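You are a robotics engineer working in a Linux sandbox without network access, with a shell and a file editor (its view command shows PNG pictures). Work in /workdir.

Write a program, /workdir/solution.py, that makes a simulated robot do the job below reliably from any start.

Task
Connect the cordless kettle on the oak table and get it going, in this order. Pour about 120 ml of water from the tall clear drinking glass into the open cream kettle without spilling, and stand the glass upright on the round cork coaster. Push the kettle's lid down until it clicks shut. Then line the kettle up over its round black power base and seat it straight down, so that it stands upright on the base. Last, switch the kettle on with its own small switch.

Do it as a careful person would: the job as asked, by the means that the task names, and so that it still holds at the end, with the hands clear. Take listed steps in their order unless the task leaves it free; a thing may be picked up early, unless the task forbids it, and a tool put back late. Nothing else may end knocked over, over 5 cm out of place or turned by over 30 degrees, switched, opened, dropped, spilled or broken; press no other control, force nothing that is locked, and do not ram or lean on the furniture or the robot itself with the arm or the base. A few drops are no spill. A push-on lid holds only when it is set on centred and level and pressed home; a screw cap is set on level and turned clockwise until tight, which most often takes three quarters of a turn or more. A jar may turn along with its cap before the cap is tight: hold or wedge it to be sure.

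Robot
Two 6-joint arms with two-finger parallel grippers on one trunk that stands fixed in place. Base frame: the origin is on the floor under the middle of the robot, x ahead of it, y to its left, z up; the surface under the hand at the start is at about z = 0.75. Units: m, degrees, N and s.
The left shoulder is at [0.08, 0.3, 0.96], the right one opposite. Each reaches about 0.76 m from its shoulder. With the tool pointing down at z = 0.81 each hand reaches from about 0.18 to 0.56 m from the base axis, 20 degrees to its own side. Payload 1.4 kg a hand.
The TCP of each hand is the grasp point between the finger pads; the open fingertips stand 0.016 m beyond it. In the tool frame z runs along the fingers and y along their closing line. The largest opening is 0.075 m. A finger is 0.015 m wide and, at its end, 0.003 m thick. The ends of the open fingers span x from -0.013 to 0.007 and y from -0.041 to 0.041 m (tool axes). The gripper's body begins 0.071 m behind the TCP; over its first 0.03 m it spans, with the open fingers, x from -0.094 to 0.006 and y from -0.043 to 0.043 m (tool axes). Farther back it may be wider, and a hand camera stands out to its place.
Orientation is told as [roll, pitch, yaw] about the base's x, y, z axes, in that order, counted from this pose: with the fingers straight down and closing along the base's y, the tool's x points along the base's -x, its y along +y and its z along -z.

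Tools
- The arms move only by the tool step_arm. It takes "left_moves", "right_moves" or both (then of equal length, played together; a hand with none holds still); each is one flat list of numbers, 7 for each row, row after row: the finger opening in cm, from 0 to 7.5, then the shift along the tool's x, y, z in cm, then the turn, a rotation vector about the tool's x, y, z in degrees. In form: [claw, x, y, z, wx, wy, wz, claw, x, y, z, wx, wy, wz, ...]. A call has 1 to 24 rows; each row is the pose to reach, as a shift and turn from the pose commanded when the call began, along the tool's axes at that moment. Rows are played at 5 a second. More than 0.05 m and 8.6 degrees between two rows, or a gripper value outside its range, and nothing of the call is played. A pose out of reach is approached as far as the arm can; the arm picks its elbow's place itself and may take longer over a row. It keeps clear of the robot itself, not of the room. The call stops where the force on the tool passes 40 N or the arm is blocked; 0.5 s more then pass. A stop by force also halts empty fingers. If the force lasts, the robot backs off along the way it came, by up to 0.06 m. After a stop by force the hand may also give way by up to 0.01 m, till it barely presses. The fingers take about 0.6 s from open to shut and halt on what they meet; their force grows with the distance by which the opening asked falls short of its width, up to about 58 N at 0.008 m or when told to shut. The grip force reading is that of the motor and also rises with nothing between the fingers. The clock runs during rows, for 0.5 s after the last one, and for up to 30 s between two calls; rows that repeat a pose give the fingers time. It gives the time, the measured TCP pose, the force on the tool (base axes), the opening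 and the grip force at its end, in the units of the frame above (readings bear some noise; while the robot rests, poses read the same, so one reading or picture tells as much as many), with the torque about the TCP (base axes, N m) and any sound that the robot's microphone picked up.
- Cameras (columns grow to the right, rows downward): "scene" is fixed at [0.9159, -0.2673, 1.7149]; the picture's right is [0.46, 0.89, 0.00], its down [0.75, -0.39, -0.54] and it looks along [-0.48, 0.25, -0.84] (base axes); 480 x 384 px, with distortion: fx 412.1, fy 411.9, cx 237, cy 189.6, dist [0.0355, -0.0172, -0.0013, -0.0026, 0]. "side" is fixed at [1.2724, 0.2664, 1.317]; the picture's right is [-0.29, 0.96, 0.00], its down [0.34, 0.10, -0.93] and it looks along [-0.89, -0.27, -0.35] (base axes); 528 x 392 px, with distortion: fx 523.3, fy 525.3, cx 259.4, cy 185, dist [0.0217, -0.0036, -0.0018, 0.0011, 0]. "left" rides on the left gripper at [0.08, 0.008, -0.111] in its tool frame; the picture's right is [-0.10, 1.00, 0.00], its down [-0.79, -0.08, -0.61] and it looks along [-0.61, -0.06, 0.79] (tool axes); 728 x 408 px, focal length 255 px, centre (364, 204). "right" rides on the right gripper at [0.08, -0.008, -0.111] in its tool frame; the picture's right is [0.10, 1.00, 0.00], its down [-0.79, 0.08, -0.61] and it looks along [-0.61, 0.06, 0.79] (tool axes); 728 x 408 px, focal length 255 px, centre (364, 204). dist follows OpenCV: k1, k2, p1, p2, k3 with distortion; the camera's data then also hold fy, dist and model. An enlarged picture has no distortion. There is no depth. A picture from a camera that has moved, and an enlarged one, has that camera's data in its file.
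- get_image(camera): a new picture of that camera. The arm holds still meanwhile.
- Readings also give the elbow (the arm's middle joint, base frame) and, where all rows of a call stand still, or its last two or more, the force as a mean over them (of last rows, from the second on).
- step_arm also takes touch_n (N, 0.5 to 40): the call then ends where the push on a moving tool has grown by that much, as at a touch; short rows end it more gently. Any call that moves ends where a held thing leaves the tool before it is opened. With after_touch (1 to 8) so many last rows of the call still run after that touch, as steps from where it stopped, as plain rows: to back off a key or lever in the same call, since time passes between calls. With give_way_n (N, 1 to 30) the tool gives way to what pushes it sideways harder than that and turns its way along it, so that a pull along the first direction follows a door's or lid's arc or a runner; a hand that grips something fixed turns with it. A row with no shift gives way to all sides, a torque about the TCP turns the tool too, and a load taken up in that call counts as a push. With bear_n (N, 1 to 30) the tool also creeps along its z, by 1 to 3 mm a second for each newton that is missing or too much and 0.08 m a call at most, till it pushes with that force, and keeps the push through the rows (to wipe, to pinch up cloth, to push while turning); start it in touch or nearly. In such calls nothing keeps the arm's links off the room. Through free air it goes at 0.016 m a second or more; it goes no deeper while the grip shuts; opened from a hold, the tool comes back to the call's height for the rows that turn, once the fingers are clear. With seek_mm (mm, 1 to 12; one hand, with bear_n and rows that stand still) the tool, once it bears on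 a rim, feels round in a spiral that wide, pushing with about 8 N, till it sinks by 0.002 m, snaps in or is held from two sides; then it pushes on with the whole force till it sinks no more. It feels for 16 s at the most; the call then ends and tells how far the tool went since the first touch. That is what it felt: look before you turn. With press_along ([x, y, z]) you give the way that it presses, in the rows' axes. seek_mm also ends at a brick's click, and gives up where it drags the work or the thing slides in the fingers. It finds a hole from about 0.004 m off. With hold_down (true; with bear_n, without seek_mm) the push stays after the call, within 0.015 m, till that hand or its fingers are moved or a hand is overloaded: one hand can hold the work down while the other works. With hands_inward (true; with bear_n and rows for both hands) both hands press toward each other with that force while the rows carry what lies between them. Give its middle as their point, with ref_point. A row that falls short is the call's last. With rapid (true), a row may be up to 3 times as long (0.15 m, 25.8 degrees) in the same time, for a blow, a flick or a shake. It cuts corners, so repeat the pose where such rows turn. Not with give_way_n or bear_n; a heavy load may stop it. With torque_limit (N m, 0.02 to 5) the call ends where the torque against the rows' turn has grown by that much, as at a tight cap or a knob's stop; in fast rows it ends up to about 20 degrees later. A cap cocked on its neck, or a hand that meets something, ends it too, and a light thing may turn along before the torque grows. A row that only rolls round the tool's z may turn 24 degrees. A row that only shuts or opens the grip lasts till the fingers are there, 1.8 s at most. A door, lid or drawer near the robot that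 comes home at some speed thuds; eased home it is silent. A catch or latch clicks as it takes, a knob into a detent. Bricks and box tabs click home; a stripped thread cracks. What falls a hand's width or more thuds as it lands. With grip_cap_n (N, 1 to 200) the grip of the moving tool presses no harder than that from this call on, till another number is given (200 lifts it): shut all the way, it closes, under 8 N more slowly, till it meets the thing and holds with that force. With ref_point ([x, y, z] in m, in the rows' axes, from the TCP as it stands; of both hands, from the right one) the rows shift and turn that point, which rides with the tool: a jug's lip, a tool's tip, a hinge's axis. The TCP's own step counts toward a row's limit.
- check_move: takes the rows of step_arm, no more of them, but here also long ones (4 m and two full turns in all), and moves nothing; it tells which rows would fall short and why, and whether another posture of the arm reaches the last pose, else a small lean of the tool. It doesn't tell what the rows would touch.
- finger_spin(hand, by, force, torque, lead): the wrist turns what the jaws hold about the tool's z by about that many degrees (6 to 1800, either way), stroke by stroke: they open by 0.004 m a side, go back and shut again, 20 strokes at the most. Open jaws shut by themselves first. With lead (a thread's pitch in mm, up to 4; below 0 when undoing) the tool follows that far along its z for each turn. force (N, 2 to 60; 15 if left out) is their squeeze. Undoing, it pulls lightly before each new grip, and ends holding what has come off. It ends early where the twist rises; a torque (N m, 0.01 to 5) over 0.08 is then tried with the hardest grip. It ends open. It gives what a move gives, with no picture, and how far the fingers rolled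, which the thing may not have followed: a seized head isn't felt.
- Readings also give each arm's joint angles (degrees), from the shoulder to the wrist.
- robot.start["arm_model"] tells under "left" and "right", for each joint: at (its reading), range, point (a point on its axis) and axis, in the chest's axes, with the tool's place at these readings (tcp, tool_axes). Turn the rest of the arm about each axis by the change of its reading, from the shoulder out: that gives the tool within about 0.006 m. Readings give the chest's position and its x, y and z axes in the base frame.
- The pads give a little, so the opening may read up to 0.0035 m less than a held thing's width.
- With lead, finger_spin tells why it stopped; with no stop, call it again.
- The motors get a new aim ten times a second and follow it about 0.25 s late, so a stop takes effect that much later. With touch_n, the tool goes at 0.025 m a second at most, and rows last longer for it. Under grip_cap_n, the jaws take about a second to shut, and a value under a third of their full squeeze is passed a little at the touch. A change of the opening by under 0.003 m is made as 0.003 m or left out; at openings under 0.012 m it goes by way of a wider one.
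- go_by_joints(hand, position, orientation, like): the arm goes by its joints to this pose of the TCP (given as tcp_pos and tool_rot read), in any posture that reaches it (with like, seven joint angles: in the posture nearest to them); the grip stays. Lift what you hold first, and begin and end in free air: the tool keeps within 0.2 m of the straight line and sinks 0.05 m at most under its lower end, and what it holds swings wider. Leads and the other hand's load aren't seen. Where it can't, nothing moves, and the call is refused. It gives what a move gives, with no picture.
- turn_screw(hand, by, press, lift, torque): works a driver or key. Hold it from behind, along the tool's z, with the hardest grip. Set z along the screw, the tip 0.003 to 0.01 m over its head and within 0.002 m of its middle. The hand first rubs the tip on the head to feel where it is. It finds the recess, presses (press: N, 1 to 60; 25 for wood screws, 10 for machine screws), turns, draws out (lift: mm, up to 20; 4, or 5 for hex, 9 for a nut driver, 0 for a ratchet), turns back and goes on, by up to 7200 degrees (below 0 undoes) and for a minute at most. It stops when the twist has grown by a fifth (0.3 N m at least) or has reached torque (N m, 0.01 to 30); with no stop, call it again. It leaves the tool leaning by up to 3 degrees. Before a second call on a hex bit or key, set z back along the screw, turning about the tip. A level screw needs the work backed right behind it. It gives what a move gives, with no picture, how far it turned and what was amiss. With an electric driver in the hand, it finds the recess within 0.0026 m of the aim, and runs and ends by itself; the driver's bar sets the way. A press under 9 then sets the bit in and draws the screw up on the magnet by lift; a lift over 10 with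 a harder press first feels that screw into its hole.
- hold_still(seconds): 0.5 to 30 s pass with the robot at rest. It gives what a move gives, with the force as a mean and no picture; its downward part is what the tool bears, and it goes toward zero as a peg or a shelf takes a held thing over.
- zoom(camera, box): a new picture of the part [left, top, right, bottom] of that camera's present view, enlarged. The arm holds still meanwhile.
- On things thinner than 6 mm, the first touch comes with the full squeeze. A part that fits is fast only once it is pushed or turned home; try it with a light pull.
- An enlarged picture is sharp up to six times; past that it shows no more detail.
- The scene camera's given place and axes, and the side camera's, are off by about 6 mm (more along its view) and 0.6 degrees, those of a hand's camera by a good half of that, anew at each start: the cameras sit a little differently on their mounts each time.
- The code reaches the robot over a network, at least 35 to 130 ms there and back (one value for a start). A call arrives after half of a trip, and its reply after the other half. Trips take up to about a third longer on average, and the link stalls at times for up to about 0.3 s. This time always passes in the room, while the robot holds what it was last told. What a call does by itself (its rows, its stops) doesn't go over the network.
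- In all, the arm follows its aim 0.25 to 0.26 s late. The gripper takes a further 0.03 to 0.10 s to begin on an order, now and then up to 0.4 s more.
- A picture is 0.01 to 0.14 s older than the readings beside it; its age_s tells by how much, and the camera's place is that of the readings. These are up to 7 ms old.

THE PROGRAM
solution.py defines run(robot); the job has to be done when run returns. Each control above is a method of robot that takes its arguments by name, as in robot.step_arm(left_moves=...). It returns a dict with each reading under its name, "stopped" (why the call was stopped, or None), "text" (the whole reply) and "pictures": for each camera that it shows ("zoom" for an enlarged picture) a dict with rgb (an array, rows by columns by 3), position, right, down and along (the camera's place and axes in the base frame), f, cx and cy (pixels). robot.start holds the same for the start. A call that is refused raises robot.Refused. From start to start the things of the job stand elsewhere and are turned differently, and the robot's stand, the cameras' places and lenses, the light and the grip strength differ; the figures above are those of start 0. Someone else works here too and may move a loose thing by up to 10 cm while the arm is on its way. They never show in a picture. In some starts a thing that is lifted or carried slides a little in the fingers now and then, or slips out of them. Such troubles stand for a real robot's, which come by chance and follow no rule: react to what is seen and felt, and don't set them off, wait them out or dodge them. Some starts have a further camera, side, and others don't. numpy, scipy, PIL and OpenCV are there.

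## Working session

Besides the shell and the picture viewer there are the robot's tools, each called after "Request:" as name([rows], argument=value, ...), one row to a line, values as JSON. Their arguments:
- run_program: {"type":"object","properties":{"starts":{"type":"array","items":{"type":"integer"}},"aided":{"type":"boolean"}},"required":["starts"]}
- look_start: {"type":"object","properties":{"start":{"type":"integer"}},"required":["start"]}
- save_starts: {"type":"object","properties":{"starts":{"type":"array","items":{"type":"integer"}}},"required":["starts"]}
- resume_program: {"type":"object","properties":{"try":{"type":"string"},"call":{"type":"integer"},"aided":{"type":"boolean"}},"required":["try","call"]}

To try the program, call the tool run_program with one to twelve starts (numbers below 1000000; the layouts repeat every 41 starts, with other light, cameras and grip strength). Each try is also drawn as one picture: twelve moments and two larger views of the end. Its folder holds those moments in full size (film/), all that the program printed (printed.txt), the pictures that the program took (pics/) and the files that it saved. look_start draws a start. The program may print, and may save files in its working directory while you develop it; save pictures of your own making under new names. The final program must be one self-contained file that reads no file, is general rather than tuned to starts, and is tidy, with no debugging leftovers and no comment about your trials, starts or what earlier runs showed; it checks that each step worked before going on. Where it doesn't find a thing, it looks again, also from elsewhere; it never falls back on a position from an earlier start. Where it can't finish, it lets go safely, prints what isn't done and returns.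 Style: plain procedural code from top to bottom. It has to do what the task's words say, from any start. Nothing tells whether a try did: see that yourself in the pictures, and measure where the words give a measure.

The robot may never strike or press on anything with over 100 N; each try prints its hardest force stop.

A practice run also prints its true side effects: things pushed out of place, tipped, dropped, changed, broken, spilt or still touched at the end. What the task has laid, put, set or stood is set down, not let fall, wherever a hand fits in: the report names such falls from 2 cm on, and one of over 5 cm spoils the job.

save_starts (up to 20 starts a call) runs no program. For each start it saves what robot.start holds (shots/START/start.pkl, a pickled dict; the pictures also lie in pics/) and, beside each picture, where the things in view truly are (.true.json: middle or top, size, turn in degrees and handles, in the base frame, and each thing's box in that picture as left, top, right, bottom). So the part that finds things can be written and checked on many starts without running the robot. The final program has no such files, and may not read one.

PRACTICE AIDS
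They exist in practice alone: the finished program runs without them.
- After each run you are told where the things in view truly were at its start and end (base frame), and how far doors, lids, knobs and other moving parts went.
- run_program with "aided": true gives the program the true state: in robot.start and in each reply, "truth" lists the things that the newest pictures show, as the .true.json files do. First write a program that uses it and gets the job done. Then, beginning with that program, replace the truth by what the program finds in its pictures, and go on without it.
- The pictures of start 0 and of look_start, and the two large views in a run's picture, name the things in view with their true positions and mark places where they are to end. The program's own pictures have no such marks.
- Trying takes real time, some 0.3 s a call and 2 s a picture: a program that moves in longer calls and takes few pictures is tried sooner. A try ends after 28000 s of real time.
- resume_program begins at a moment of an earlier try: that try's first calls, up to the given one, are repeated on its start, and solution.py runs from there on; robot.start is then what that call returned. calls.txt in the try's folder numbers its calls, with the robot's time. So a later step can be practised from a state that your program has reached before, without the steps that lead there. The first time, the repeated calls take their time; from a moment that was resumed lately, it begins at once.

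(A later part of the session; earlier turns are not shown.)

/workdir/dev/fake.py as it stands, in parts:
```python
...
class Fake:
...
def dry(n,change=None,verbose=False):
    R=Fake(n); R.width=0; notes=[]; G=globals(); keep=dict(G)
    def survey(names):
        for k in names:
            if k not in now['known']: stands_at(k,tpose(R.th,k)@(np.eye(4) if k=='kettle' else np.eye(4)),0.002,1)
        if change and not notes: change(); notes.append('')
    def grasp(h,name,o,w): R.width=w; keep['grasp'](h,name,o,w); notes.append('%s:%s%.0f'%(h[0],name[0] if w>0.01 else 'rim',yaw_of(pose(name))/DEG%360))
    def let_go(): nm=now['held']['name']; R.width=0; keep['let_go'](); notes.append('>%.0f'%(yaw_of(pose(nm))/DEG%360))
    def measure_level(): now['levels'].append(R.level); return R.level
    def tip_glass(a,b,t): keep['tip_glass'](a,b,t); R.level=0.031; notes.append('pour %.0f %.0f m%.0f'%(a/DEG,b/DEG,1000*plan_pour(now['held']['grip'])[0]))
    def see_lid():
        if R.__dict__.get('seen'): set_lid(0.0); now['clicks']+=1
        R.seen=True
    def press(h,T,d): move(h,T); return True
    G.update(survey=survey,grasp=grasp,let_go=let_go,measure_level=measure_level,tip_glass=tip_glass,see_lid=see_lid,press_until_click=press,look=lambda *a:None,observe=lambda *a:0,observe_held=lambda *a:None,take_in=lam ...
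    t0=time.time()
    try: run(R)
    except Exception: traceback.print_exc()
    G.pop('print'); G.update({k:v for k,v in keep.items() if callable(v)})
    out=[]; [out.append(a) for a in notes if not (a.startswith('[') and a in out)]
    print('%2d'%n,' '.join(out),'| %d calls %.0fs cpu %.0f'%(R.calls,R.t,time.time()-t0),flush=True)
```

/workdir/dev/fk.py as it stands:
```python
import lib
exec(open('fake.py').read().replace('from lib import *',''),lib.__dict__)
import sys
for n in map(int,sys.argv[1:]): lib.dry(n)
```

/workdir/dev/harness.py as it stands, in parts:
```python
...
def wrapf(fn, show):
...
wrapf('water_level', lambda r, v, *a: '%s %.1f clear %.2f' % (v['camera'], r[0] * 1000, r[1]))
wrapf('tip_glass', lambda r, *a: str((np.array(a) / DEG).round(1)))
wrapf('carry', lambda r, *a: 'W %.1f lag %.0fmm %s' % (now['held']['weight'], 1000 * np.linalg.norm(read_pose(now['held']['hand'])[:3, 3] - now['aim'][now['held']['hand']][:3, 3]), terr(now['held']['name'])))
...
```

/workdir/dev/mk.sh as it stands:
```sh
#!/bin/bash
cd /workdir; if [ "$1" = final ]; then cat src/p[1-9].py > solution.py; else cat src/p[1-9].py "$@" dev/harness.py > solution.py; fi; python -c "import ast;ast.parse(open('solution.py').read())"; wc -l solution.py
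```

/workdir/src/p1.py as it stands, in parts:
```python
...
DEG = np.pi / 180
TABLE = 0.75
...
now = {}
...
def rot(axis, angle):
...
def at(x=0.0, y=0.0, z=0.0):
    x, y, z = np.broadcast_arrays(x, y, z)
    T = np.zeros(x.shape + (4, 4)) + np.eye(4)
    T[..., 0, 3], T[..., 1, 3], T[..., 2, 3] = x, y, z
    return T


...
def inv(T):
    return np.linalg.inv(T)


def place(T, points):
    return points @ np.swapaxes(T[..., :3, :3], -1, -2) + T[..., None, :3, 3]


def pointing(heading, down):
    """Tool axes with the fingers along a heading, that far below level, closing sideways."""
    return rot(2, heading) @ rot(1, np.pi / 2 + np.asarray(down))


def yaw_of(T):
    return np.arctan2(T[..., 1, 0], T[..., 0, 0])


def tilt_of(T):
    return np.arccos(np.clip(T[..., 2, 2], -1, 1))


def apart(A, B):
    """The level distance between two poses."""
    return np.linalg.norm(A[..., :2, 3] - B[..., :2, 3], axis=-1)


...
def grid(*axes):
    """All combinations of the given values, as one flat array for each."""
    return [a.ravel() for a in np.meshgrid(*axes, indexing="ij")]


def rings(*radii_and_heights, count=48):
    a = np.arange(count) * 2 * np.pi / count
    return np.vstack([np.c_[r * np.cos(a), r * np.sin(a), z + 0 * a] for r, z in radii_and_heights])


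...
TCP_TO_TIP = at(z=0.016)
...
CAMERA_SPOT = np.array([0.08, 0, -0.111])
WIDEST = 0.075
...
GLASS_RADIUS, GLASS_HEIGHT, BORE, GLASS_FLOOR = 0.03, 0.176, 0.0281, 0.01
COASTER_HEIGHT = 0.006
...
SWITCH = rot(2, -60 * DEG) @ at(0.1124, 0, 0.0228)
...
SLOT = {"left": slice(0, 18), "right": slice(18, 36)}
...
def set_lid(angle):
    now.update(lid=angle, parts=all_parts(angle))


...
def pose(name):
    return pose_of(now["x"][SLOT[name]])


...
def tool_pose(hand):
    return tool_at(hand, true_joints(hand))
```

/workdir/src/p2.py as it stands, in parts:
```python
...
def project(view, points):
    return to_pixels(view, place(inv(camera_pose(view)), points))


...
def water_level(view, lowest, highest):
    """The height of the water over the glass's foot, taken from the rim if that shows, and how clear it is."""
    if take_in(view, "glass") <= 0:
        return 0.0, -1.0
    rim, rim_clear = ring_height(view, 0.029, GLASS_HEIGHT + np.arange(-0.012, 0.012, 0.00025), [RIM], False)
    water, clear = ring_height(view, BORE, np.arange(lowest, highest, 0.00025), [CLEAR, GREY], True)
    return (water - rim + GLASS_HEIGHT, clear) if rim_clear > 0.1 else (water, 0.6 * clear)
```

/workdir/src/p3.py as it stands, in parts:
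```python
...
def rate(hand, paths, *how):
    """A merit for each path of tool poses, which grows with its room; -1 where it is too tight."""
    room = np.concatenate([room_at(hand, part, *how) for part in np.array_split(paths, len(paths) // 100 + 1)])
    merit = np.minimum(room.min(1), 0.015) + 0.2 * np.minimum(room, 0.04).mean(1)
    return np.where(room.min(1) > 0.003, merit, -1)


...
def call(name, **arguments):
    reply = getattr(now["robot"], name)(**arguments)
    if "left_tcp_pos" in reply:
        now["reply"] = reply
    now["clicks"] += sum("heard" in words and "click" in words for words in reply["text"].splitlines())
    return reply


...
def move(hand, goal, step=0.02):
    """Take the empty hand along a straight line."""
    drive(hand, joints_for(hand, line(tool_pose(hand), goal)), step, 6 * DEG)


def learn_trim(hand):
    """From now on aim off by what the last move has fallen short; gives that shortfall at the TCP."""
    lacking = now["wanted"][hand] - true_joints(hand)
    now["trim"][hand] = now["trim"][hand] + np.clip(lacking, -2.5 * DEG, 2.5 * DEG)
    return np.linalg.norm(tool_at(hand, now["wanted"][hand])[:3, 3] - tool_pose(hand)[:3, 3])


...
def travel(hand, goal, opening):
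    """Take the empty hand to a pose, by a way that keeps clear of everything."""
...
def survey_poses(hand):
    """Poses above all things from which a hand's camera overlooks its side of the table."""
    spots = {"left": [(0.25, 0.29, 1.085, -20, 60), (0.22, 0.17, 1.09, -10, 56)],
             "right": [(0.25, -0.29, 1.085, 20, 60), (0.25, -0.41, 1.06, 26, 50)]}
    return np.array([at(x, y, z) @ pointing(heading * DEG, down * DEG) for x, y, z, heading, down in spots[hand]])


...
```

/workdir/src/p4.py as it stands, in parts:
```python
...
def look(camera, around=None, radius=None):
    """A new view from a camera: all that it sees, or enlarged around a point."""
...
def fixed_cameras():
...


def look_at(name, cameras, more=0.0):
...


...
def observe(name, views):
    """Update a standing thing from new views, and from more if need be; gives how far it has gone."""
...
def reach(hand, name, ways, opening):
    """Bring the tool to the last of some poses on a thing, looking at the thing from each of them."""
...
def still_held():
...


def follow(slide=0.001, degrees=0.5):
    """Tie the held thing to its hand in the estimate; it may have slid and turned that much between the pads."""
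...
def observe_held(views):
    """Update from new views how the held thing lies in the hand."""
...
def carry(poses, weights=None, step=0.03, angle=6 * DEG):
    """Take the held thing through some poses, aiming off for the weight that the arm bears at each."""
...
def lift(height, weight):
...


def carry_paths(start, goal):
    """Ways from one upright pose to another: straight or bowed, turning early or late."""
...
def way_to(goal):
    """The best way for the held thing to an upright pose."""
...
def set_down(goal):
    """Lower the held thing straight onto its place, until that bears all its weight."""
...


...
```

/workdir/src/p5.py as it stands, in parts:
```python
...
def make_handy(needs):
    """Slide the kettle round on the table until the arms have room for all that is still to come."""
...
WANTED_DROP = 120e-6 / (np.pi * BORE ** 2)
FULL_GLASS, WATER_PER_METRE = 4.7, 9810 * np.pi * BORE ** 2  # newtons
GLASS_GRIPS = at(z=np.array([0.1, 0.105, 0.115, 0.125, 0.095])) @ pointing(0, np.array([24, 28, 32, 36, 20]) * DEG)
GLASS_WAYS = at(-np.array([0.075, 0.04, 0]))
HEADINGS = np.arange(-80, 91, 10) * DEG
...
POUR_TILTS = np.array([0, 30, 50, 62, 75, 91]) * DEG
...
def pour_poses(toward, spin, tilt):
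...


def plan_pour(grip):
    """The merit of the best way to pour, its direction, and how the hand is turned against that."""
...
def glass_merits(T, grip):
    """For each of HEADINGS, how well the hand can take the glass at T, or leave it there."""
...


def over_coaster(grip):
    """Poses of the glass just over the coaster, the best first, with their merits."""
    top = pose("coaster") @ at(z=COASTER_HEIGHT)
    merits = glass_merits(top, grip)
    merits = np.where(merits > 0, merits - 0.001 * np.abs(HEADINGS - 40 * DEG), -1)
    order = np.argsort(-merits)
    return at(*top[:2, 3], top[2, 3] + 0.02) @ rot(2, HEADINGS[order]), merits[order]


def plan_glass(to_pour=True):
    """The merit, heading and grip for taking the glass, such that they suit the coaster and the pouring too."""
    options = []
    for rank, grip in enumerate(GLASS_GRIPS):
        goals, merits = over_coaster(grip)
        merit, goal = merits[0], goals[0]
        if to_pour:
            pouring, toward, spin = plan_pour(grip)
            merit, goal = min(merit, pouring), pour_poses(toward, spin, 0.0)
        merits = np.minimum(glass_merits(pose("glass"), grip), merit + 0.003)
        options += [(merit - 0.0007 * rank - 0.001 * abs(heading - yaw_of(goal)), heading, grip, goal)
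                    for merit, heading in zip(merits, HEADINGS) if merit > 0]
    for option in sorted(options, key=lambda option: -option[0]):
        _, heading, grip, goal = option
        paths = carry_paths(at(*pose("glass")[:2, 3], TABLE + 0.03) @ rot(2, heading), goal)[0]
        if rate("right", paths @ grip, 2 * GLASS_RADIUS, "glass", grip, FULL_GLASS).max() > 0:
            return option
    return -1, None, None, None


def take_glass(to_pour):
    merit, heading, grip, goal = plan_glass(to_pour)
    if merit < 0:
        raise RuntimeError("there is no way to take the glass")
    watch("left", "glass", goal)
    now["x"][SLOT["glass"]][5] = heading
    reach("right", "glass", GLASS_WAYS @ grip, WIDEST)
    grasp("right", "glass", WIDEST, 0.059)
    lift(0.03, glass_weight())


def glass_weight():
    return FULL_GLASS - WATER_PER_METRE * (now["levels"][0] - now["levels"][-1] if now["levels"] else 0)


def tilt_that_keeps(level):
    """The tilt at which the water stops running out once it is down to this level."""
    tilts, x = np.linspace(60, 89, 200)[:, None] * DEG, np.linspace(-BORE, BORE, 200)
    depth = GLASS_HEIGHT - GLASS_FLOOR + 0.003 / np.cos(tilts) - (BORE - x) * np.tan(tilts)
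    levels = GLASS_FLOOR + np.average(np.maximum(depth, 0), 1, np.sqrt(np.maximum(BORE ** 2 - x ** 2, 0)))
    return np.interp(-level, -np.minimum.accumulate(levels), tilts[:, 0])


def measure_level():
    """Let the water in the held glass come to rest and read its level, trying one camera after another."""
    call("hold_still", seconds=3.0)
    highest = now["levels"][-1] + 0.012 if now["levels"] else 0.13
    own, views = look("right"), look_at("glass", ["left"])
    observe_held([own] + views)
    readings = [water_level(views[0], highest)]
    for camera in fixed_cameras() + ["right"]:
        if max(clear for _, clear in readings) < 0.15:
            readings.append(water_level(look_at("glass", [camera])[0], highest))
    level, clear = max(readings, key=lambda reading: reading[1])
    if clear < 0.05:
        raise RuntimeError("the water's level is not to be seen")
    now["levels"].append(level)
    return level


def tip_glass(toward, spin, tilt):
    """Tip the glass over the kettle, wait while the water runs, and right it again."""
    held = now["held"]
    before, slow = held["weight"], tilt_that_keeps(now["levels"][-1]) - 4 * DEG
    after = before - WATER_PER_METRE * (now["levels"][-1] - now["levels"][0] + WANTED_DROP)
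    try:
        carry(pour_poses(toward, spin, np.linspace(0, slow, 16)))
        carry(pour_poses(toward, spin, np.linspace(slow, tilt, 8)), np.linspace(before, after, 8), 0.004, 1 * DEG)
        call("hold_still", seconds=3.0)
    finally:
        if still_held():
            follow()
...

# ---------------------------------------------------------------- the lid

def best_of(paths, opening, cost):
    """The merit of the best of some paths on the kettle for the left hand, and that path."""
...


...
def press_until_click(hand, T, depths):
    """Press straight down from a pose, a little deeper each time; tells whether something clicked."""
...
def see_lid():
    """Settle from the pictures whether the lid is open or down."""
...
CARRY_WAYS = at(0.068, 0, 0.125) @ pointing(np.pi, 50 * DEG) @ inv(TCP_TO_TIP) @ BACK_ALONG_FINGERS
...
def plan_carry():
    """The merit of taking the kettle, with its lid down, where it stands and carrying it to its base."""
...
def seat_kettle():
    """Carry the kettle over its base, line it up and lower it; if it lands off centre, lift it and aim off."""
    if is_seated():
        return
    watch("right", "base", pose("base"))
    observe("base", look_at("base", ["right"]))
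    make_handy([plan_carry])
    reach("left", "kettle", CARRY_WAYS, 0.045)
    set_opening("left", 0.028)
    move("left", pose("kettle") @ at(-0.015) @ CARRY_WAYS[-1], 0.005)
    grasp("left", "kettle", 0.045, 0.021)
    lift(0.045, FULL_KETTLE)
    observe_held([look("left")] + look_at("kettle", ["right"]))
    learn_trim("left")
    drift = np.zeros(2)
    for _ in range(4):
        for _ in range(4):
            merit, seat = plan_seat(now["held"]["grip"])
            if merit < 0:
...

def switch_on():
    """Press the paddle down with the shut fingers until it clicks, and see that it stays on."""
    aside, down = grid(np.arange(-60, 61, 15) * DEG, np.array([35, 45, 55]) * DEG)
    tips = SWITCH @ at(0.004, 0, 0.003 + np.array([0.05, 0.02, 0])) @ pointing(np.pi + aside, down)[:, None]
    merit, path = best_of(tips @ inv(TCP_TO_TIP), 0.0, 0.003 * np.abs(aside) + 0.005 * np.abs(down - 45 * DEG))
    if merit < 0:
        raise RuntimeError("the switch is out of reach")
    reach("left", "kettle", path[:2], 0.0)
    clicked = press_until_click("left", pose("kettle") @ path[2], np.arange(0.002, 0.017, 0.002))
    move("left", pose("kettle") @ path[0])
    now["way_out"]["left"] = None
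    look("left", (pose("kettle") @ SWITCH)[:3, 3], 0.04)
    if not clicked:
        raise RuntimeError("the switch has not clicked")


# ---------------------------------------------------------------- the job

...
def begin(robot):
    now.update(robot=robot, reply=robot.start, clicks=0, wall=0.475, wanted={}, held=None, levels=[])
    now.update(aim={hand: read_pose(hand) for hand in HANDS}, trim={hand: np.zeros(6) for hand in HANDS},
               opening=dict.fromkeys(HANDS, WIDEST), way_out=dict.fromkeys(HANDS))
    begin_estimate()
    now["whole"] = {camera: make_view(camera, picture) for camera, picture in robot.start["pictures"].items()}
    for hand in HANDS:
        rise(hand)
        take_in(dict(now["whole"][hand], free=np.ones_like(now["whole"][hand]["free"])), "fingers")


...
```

View /workdir/v/a.jpg

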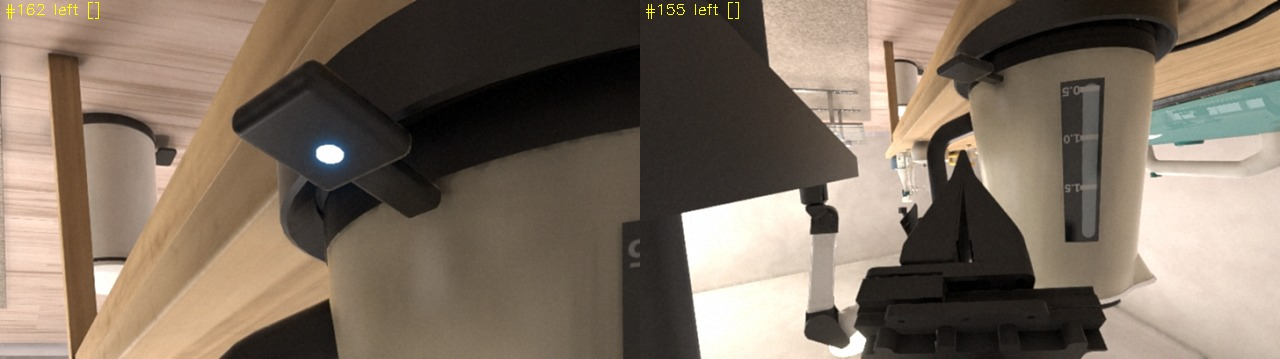

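```bash
cd /workdir && cat > dev/ed.py <<'EOF'
def sub(f, old, new):
    f='/workdir/'+f; s=open(f).read(); assert s.count(old)==1,(f,s.count(old),old[:60]); open(f,'w').write(s.replace(old,new))
def between(f, a, b, new):
    f='/workdir/'+f; s=open(f).read(); i=s.index(a); j=s.index(b,i) if b else len(s); open(f,'w').write(s[:i]+new+s[j:])
EOF
cd dev && python - <<'EOF'
from ed import *
between('src/p5.py','def over_coaster(','def glass_weight(','''def over_coaster(grip):
    """Poses of the glass just over the coaster, the best first, with their merits."""
    top = pose("coaster") @ at(z=COASTER_HEIGHT)
    merits = glass_merits(top, grip)
    merits = np.where(merits > 0, merits - 0.001 * np.abs(HEADINGS - 40 * DEG), -1)
    order = np.argsort(-merits)
    return at(*top[:2, 3], top[2, 3] + 0.028) @ rot(2, HEADINGS[order]), merits[order]


def on_show(grip):
    """A free pose in which the glass is held up to the left hand's camera."""
    x, y, z, heading = grid([0.41, 0.37, 0.45, 0.5], [-0.17, -0.13, -0.22, -0.27], [0.06, 0.12], [60, 45, 30])
    poses = at(x, y, TABLE + z) @ rot(2, heading * DEG)
    merits = rate("right", poses[:, None] @ grip, 2 * GLASS_RADIUS, "glass", grip, FULL_GLASS)
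    return poses[np.argmax(merits - 0.03 * np.linalg.norm(poses[:, :3, 3] - poses[0, :3, 3], axis=1) + 1e-5 * heading)]


def plan_glass(to_pour=True):
    """The merit, heading and grip for taking the glass, such that they suit the coaster and the pouring too."""
    options = []
    for rank, grip in enumerate(GLASS_GRIPS):
        goals, merits = over_coaster(grip)
        merit, goal = merits[0], goals[0]
        if to_pour:
            merit, goal = min(merit, plan_pour(grip)[0]), on_show(grip)
        merits = np.minimum(glass_merits(pose("glass"), grip), merit + 0.003)
        options += [(merit - 0.0007 * rank - 0.001 * abs(heading - yaw_of(goal)), heading, grip, goal)
                    for merit, heading in zip(merits, HEADINGS) if merit > 0]
    for option in sorted(options, key=lambda option: -option[0]):
        _, heading, grip, goal = option
        paths = carry_paths(at(*pose("glass")[:2, 3], TABLE + 0.03) @ rot(2, heading), goal)[0]
        if rate("right", paths @ grip, 2 * GLASS_RADIUS, "glass", grip, FULL_GLASS).max() > 0:
            return option
    return -1, None, None, None


def take_glass(to_pour):
    """Set the left hand to watch, then take the glass with the right one and lift it."""
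    merit, heading, grip, goal = plan_glass(to_pour)
    if merit < 0:
        raise RuntimeError("there is no way to take the glass")
    stops = [at(*pose("glass")[:3, 3]) @ rot(2, heading) @ way for way in GLASS_WAYS]
    if to_pour:
        stops += list(pour_poses(*plan_pour(grip)[1:], POUR_TILTS))
    watch("left", "glass", goal, np.array(stops + [goal]) @ grip)
    now["x"][SLOT["glass"]][5] = heading
    reach("right", "glass", GLASS_WAYS @ grip, WIDEST)
    grasp("right", "glass", WIDEST, 0.059)
    lift(0.035, glass_weight())


''')
between('src/p5.py','def glass_weight(','# ---------------------------------------------------------------- the lid','''def glass_weight():
    return FULL_GLASS - WATER_PER_METRE * (now["full"] - now["level"])


def wedges():
    """Tilts of the glass, and the levels at which the water stops running out at them."""
    tilts, x = np.linspace(60, 89, 200)[:, None] * DEG, np.linspace(-BORE, BORE, 200)
    depth = GLASS_HEIGHT - GLASS_FLOOR + 0.003 / np.cos(tilts) - (BORE - x) * np.tan(tilts)
    levels = GLASS_FLOOR + np.average(np.maximum(depth, 0), 1, np.sqrt(np.maximum(BORE ** 2 - x ** 2, 0)))
    return tilts[:, 0], np.minimum.accumulate(levels)


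def tilt_that_keeps(level):
    tilts, levels = wedges()
    return np.interp(-level, -levels, tilts)


def read_level(cameras, lowest, highest, enough):
    """The water's level by one camera after another until it is clear enough; None if none shows it."""
    readings = []
    for camera in cameras:
        if sum(weight for _, weight in readings) < enough:
            level, clear = water_level(look_at("glass", [camera])[0], lowest, highest)
            readings += [(level, clear - 0.06)] * int(clear > 0.08)
    if not readings:
        return None
    levels, weights = np.array(sorted(readings)).T
    return levels[np.searchsorted(np.cumsum(weights), weights.sum() / 2)]


def level_at_first():
    for spot in survey_poses("right"):
        travel("right", spot, WIDEST)
        observe("glass", [look("right")])
        level = read_level(["right", "left"] + fixed_cameras(), 0.058, 0.14, 0.4)
        if level is not None:
            return level
    raise RuntimeError("the water's level is not to be seen")


def level_in_hand(expected, doubt):
    """Hold the glass up to the left camera, let the water come to rest and read its level, if it shows."""
    now["trim"]["right"] = np.zeros(6)
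    carry(way_to(on_show(now["held"]["grip"])))
    call("hold_still", seconds=2.5)
    observe_held([look("right")] + look_at("glass", ["left"]))
    level = read_level(["left"] + fixed_cameras(), expected - doubt, expected + doubt, 0.12)
    return expected if level is None else level


def tip_glass(toward, spin, tilt):
    """Tip the glass over the kettle, wait while the water runs, and right it again."""
    before, slow = glass_weight(), min(tilt_that_keeps(now["level"]) - 3 * DEG, tilt - 3 * DEG)
    after = FULL_GLASS - WATER_PER_METRE * WANTED_DROP
    try:
        carry(pour_poses(toward, spin, np.linspace(0, slow, 16)))
        ahead = np.clip(slow - tilt_of(pose("glass")), -4 * DEG, 4 * DEG)
        aims = np.linspace(slow, tilt + ahead - 0.7 * DEG, 8)
        carry(pour_poses(toward, spin, aims), np.linspace(before, after, 8), 0.004, 1 * DEG)
        for _ in range(5):
            call("hold_still", seconds=1.0)
            follow()
            lacking = tilt - tilt_of(pose("glass"))
            if lacking < 0.25 * DEG:
                break
            aims = aims[-1:] + min(lacking, 1.5 * DEG)
            carry(pour_poses(toward, spin, aims), None, 0.004, 1 * DEG)
        call("hold_still", seconds=2.0)
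    finally:
        follow()
        now["tipped"] = tilt_of(pose("glass"))
        now["level"] = min(now["level"], np.interp(now["tipped"] - now["lag"], *wedges()))
        if still_held():
            carry(pour_poses(toward, spin, np.linspace(now["tipped"], 0, 16)), glass_weight())


def pour():
    """Pour in a few goes, reading the level after each and learning from it how far to tip."""
    if now["full"] is None:
        see_lid()
        if now["lid"] == 0:
            raise RuntimeError("the kettle is not open")
        now["full"] = now["level"] = level_at_first()
    make_handy([plan_glass, plan_lid, plan_carry])
    take_glass(True)
    for _ in range(7):
        if now["tipped"] is None:
            now["full"] = now["level"] = level_in_hand(now["level"], 0.007)
        else:
            now["level"] = level_in_hand(now["level"], 0.016)
            now["lag"] = np.clip(now["tipped"] - tilt_that_keeps(now["level"]), -2 * DEG, 5 * DEG)
        goal = now["full"] - WANTED_DROP
        if now["level"] < goal + 0.003:
            print(f"Poured about {(now['full'] - now['level']) / WANTED_DROP * 120:.0f} ml.")
            return
        for _ in range(4):
            merit, toward, spin = plan_pour(now["held"]["grip"])
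            if merit < 0:
                raise RuntimeError("there is no room to pour")
            carry(way_to(pour_poses(toward, spin, 0.0)))
            if observe("kettle", look_at("kettle", ["left"])) < 0.015:
                tip_glass(toward, spin, tilt_that_keeps(goal + 0.01 * (now["tipped"] is None)) + now["lag"])
                break
    raise RuntimeError("the water is not down to its mark")


def stand_glass():
    """Stand the glass in the middle of the coaster, and see that it is there."""
    if now["held"] is None:
        if apart(pose("glass"), pose("coaster")) < 0.014:
            return
        take_glass(False)
    else:
        goal = over_coaster(now["held"]["grip"])[0][0]
        watch("left", "coaster", goal, np.array([pose("glass"), goal]) @ now["held"]["grip"])
        observe("coaster", look_at("coaster", ["left"]))
    for _ in range(4):
        goals, merits = over_coaster(now["held"]["grip"])
        if merits[0] < 0:
            raise RuntimeError("the coaster is out of reach")
        carry(way_to(goals[0]))
        views = [look("right")] + look_at("glass", ["left"], 0.04)
        observe_held(views)
        moved = observe("coaster", views)
        learn_trim("right")
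        if moved < 0.015:
            break
    set_down(at(*pose("coaster")[:2, 3], TABLE + COASTER_HEIGHT - 0.001) @ rot(2, yaw_of(goals[0])))
    let_go()
    views = [look("right")] + look_at("glass", ["left"], 0.04)
    observe("coaster", views)
    observe("glass", views)
    if apart(pose("glass"), pose("coaster")) > 0.014:
        raise RuntimeError("the glass is not in the middle of the coaster")
    travel("right", survey_poses("right")[0], WIDEST)


''')
sub('src/p5.py','''    watch("right", "base", pose("base"))
    observe("base", look_at("base", ["right"]))
    make_handy([plan_carry])
''','''    make_handy([plan_carry])
    stops = np.array([pose("kettle"), at(z=0.03) @ plan_carry()[1]]) @ CARRY_WAYS[-1]
    watch("right", "base", at(z=0.06) @ pose("base"), stops)
    observe("base", look_at("base", ["right"]))
''')
between('src/p5.py','def switch_on(','# ---------------------------------------------------------------- the job','''def lamp_is_lit():
    """Whether the left camera shows the blue lamp on the switch's paddle."""
    paddle = pose("kettle") @ SWITCH
    view = look("left", paddle[:3, 3], 0.04)
    corners = project(view, place(paddle, rings((0.016, 0.003), (0.016, -0.012))))
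    inside = cv2.fillConvexPoly(np.zeros_like(view["free"]), cv2.convexHull(corners.astype(np.int32)), 1)
    red, _, blue = view["rgb"][inside > 0].T
    return np.sum(blue - red > 35) > 0.001 * len(red) + 5


def switch_on():
    """Press the paddle down with the shut fingers until it clicks, and see that its lamp stays lit."""
    seat_kettle()
    aside, down = grid(np.arange(-60, 61, 15) * DEG, np.array([35, 45, 55]) * DEG)
    tips = SWITCH @ at(0.004, 0, 0.003 + np.array([0.05, 0.02, 0])) @ pointing(np.pi + aside, down)[:, None]
    merit, path = best_of(tips @ inv(TCP_TO_TIP), 0.0, 0.003 * np.abs(aside) + 0.005 * np.abs(down - 45 * DEG))
    if merit < 0:
        raise RuntimeError("the switch is out of reach")
    reach("left", "kettle", path[:2], 0.0)
    if not lamp_is_lit():
        press_until_click("left", pose("kettle") @ path[2], np.arange(0.002, 0.017, 0.002))
    move("left", pose("kettle") @ path[0])
    now["way_out"]["left"] = None
    if not lamp_is_lit():
        raise RuntimeError("the switch's lamp is not lit")


''')
sub('src/p5.py','''wanted={}, held=None, levels=[])
''','''wanted={}, held=None)
    now.update(full=None, level=None, tipped=None, lag=1.0 * DEG)
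''')
# fake robot
sub('dev/fake.py','''    def measure_level(): now['levels'].append(R.level); return R.level
    def tip_glass(a,b,t): keep['tip_glass'](a,b,t); R.level=0.031;''','''    def read_level(*a): return R.level
    def watch(h,*a):
        keep['watch'](h,*a); e=place(tool_pose(h),CAMERA_SPOT[None])[0]; notes.append('w%s(%.0f %.0f %.0f)'%(h[0],*(100*e)))
    def lamp_is_lit(): R.lamp=R.__dict__.get('lamp',0)+1; return R.lamp>1
    def tip_glass(a,b,t): keep['tip_glass'](a,b,t); R.level=0.031;''')
sub('dev/fake.py','measure_level=measure_level,','read_level=read_level,watch=watch,lamp_is_lit=lamp_is_lit,look_at=lambda *a:[None],')
sub('dev/fake.py','''        if R.__dict__.get('seen'): set_lid(0.0); now['clicks']+=1
        R.seen=True''','''        R.seen=R.__dict__.get('seen',0)+1
        if R.seen>2: set_lid(0.0); now['clicks']+=1''')
sub('dev/harness.py',"wrapf('tip_glass', lambda r, *a: str((np.array(a) / DEG).round(1)))","""wrapf('tip_glass', lambda r, *a: '%s tipped %.1f predicted %.1f' % ((np.array(a) / DEG).round(1), now['tipped'] / DEG, 1000 * now['level']))
wrapf('level_in_hand', lambda r, *a: '%.1f (expected %.1f)' % (1000 * r, 1000 * a[0]))
wrapf('lamp_is_lit', lambda r: str(r))""")
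EOF
export OMP_NUM_THREADS=1 OPENBLAS_NUM_THREADS=1
(python fk.py $(seq 0 19) > ../v/f1.txt 2>&1 &  python fk.py $(seq 20 39) > ../v/f2.txt 2>&1; wait); cat ../v/f1.txt ../v/f2.txt | cut -c1-230
```

```text
 0 wl(26 10 110) r:g0 pour 130 -55 m19 [122 ml.] wl(32 3 110) >10 wr(20 -10 98) l:k136 >245 [OK] | 69 calls 130s cpu 5
 1 l:rim0 >76 wl(20 25 117) r:g40 pour 130 -55 m11 [122 ml.] wl(32 10 110) >0 wr(26 -17 104) l:k76 >230 [OK] | 81 calls 151s cpu 6
 2 l:k174 >95 wl(26 25 117) r:g310 pour 130 -45 m21 [122 ml.] wl(26 3 110) >20 wr(32 -17 104) l:k95 >215 [OK] | 76 calls 147s cpu 7
 3 l:rim3 >77 l:k77 >95 wl(26 25 117) r:g50 pour 130 -45 m21 [122 ml.] wl(20 17 117) >340 wr(20 -3 98) l:k95 >250 [OK] | 88 calls 164s cpu 8
 4 l:rim10 >78 wl(20 25 98) r:g30 pour 109 -45 m21 [122 ml.] wl(32 10 117) >340 wr(20 -10 98) l:k78 >245 [OK] | 77 calls 152s cpu 7
 5 l:rim7 >77 wl(20 25 98) r:g50 pour 109 -45 m21 [122 ml.] wl(32 3 110) >20 wr(20 -3 117) l:k77 >235 [OK] | 79 calls 153s cpu 7
 6 l:k174 >95 wl(26 25 117) r:g40 pour 130 -45 m21 [122 ml.] wl(20 17 117) >330 wr(26 -17 104) l:k95 >230 [OK] | 76 calls 144s cpu 8
 7 l:rim355 >75 l:k75 >95 wl(26 25 117) r:g320 pour 130 -45 m21 [122 ml.] wl(26 10 104) >30 wr(32 -17 104) l:k95 >235 [OK] | 90 calls 168s cpu 9
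 8 l:k172 >95 wl(20 25 117) r:g30 pour 130 -45 m21 [122 ml.] wl(20 25 117) >300 wr(20 4 98) l:k95 >240 [OK] | 77 calls 148s cpu 7
 9 l:rim357 >75 l:k75 >95 wl(26 25 117) r:g60 pour 130 -45 m21 [122 ml.] wl(26 3 110) >350 wr(20 -17 98) l:k95 >230 [OK] | 89 calls 166s cpu 8
10 l:k175 >95 wl(26 25 117) r:g20 pour 130 -45 m21 [122 ml.] wl(32 3 110) >350 wr(20 -10 98) l:k95 >235 [OK] | 77 calls 149s cpu 8
11 l:k169 >95 wl(26 25 117) r:g340 pour 130 -45 m21 [122 ml.] wl(26 3 110) >350 wr(32 -17 104) l:k95 >230 [OK] | 78 calls 150s cpu 7
12 l:k60 >95 wl(26 25 117) r:g320 pour 130 -45 m21 [122 ml.] wl(32 17 117) >320 wr(20 -10 98) l:k95 >235 [OK] | 77 calls 147s cpu 7
13 l:k186 >95 wl(26 25 117) r:g50 pour 130 -45 m21 [122 ml.] wl(32 3 110) >350 wr(20 -17 104) l:k95 >230 [OK] | 76 calls 148s cpu 8
14 l:rim351 >74 l:k74 >95 wl(26 25 117) r:g0 pour 130 -45 m21 [122 ml.] wl(32 17 117) >320 wr(20 -3 98) l:k95 >250 [OK] | 88 calls 166s cpu 9
15 l:k201 >95 wl(26 25 117) r:g330 pour 130 -45 m21 [122 ml.] wl(32 10 117) >340 wr(32 -17 104) l:k95 >240 [OK] | 79 calls 155s cpu 7
16 l:rim356 >75 l:k75 >95 wl(20 25 117) r:g60 pour 130 -55 m18 [122 ml.] wl(26 10 104) >20 wr(20 -10 98) l:k95 >235 [OK] | 91 calls 167s cpu 9
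17 l:k200 >95 wl(26 25 117) r:g320 pour 130 -45 m21 [122 ml.] wl(32 10 110) >350 wr(32 -17 104) l:k95 >225 [OK] | 80 calls 154s cpu 7
18 l:k235 >123 wl(26 25 117) r:g60 pour 130 -55 m17 [122 ml.] wl(32 3 110) >10 wr(32 -17 110) l:k123 >235 [OK] | 80 calls 152s cpu 7
19 l:k35 >95 wl(20 25 117) r:g50 pour 130 -55 m10 [122 ml.] wl(20 3 110) >10 wr(32 -17 110) l:k95 >240 [OK] | 77 calls 144s cpu 7
20 l:rim278 >331 l:rim331 >70 l:k70 >95 wl(26 25 117) r:g20 pour 130 -45 m21 [122 ml.] wl(32 10 117) >330 wr(20 -3 98) l:k95 >240 [OK] | 98 calls 187s cpu 9
21 wl(26 17 117) r:g40 pour 123 -45 m21 [122 ml.] wl(20 3 117) >340 wr(20 -17 98) l:k90 >230 [OK] | 66 calls 123s cpu 5
22 wl(20 17 117) r:g320 pour 116 -45 m21 [122 ml.] wl(20 25 117) >310 wr(32 -25 110) l:k81 >225 [OK] | 67 calls 129s cpu 5
23 wl(26 25 117) r:g50 pour 123 -45 m21 [122 ml.] wl(20 3 110) >20 wr(32 -17 104) l:k90 >235 [OK] | 68 calls 127s cpu 5
24 wl(20 17 117) r:g70 pour 116 -45 m21 [122 ml.] wl(20 3 110) >60 wr(20 -3 98) l:k86 >250 [OK] | 67 calls 127s cpu 5
25 l:rim10 >78 l:k78 >95 wl(26 25 117) r:g50 pour 130 -45 m21 [122 ml.] wl(26 3 110) >10 wr(20 -3 98) l:k95 >245 [OK] | 90 calls 168s cpu 8
26 wl(20 10 117) r:g330 pour 130 -45 m20 [122 ml.] wl(20 3 117) >340 wr(32 -25 117) l:k109 >235 [OK] | 64 calls 125s cpu 5
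27 l:k252 >126 wl(26 25 117) r:g50 pour 130 -55 m15 [122 ml.] wl(26 17 117) >330 wr(32 -17 117) l:k126 >235 [OK] | 77 calls 147s cpu 6
28 wl(20 17 117) r:g320 pour 116 -45 m21 [122 ml.] wl(20 10 98) >340 wr(20 -3 98) l:k84 >245 [OK] | 68 calls 132s cpu 5
29 l:k197 >95 wl(26 25 117) r:g50 pour 130 -55 m18 [122 ml.] wl(20 3 110) >0 wr(20 -10 98) l:k95 >240 [OK] | 79 calls 150s cpu 7
30 l:rim358 >76 l:k76 >95 wl(26 25 117) r:g60 pour 130 -45 m21 [122 ml.] wl(32 17 117) >320 wr(32 -10 104) l:k95 >255 [OK] | 89 calls 166s cpu 8
31 wl(26 10 110) r:g0 pour 123 -45 m21 [122 ml.] wl(42 17 110) >50 wr(26 -10 98) l:k95 >240 [OK] | 67 calls 131s cpu 5
32 r:rim5 >95 wl(26 25 117) r:g330 pour 130 -45 m21 [122 ml.] wl(32 10 117) >330 wr(20 -17 98) l:k95 >230 [OK] | 78 calls 153s cpu 6
33 l:rim356 >75 l:k75 >95 wl(26 25 117) r:g50 pour 130 -45 m21 [122 ml.] wl(26 3 110) >20 wr(26 -10 98) l:k95 >240 [OK] | 89 calls 167s cpu 8
34 l:rim15 >79 wl(20 25 98) r:g60 pour 109 -45 m21 [122 ml.] wl(20 3 104) >20 wr(26 -17 104) l:k79 >230 [OK] | 80 calls 149s cpu 7
35 l:k189 >95 wl(26 25 117) r:g340 pour 130 -45 m21 [122 ml.] wl(20 17 117) >330 wr(32 -17 104) l:k95 >225 [OK] | 78 calls 149s cpu 7
36 l:rim352 >74 l:k74 >95 wl(26 25 117) r:g340 pour 130 -45 m21 [122 ml.] wl(32 3 110) >60 wr(20 -3 110) l:k95 >250 [OK] | 88 calls 171s cpu 8
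37 l:rim342 >72 l:k72 >95 wl(26 25 117) r:g310 pour 130 -45 m21 [122 ml.] wl(20 17 117) >310 wr(20 -10 98) l:k95 >235 [OK] | 88 calls 169s cpu 8
38 l:rim270 >218 l:k218 >95 wl(26 25 117) r:g60 pour 130 -45 m21 [122 ml.] wl(20 3 110) >10 wr(20 -3 98) l:k95 >250 [OK] | 89 calls 172s cpu 9
39 wl(20 25 117) r:g70 pour 130 -45 m21 [122 ml.] wl(32 10 104) >360 wr(32 -10 98) l:k103 >245 [OK] | 68 calls 131s cpu 5
```

```bash
cd /workdir && dev/mk.sh
```

```text
1784 solution.py
```

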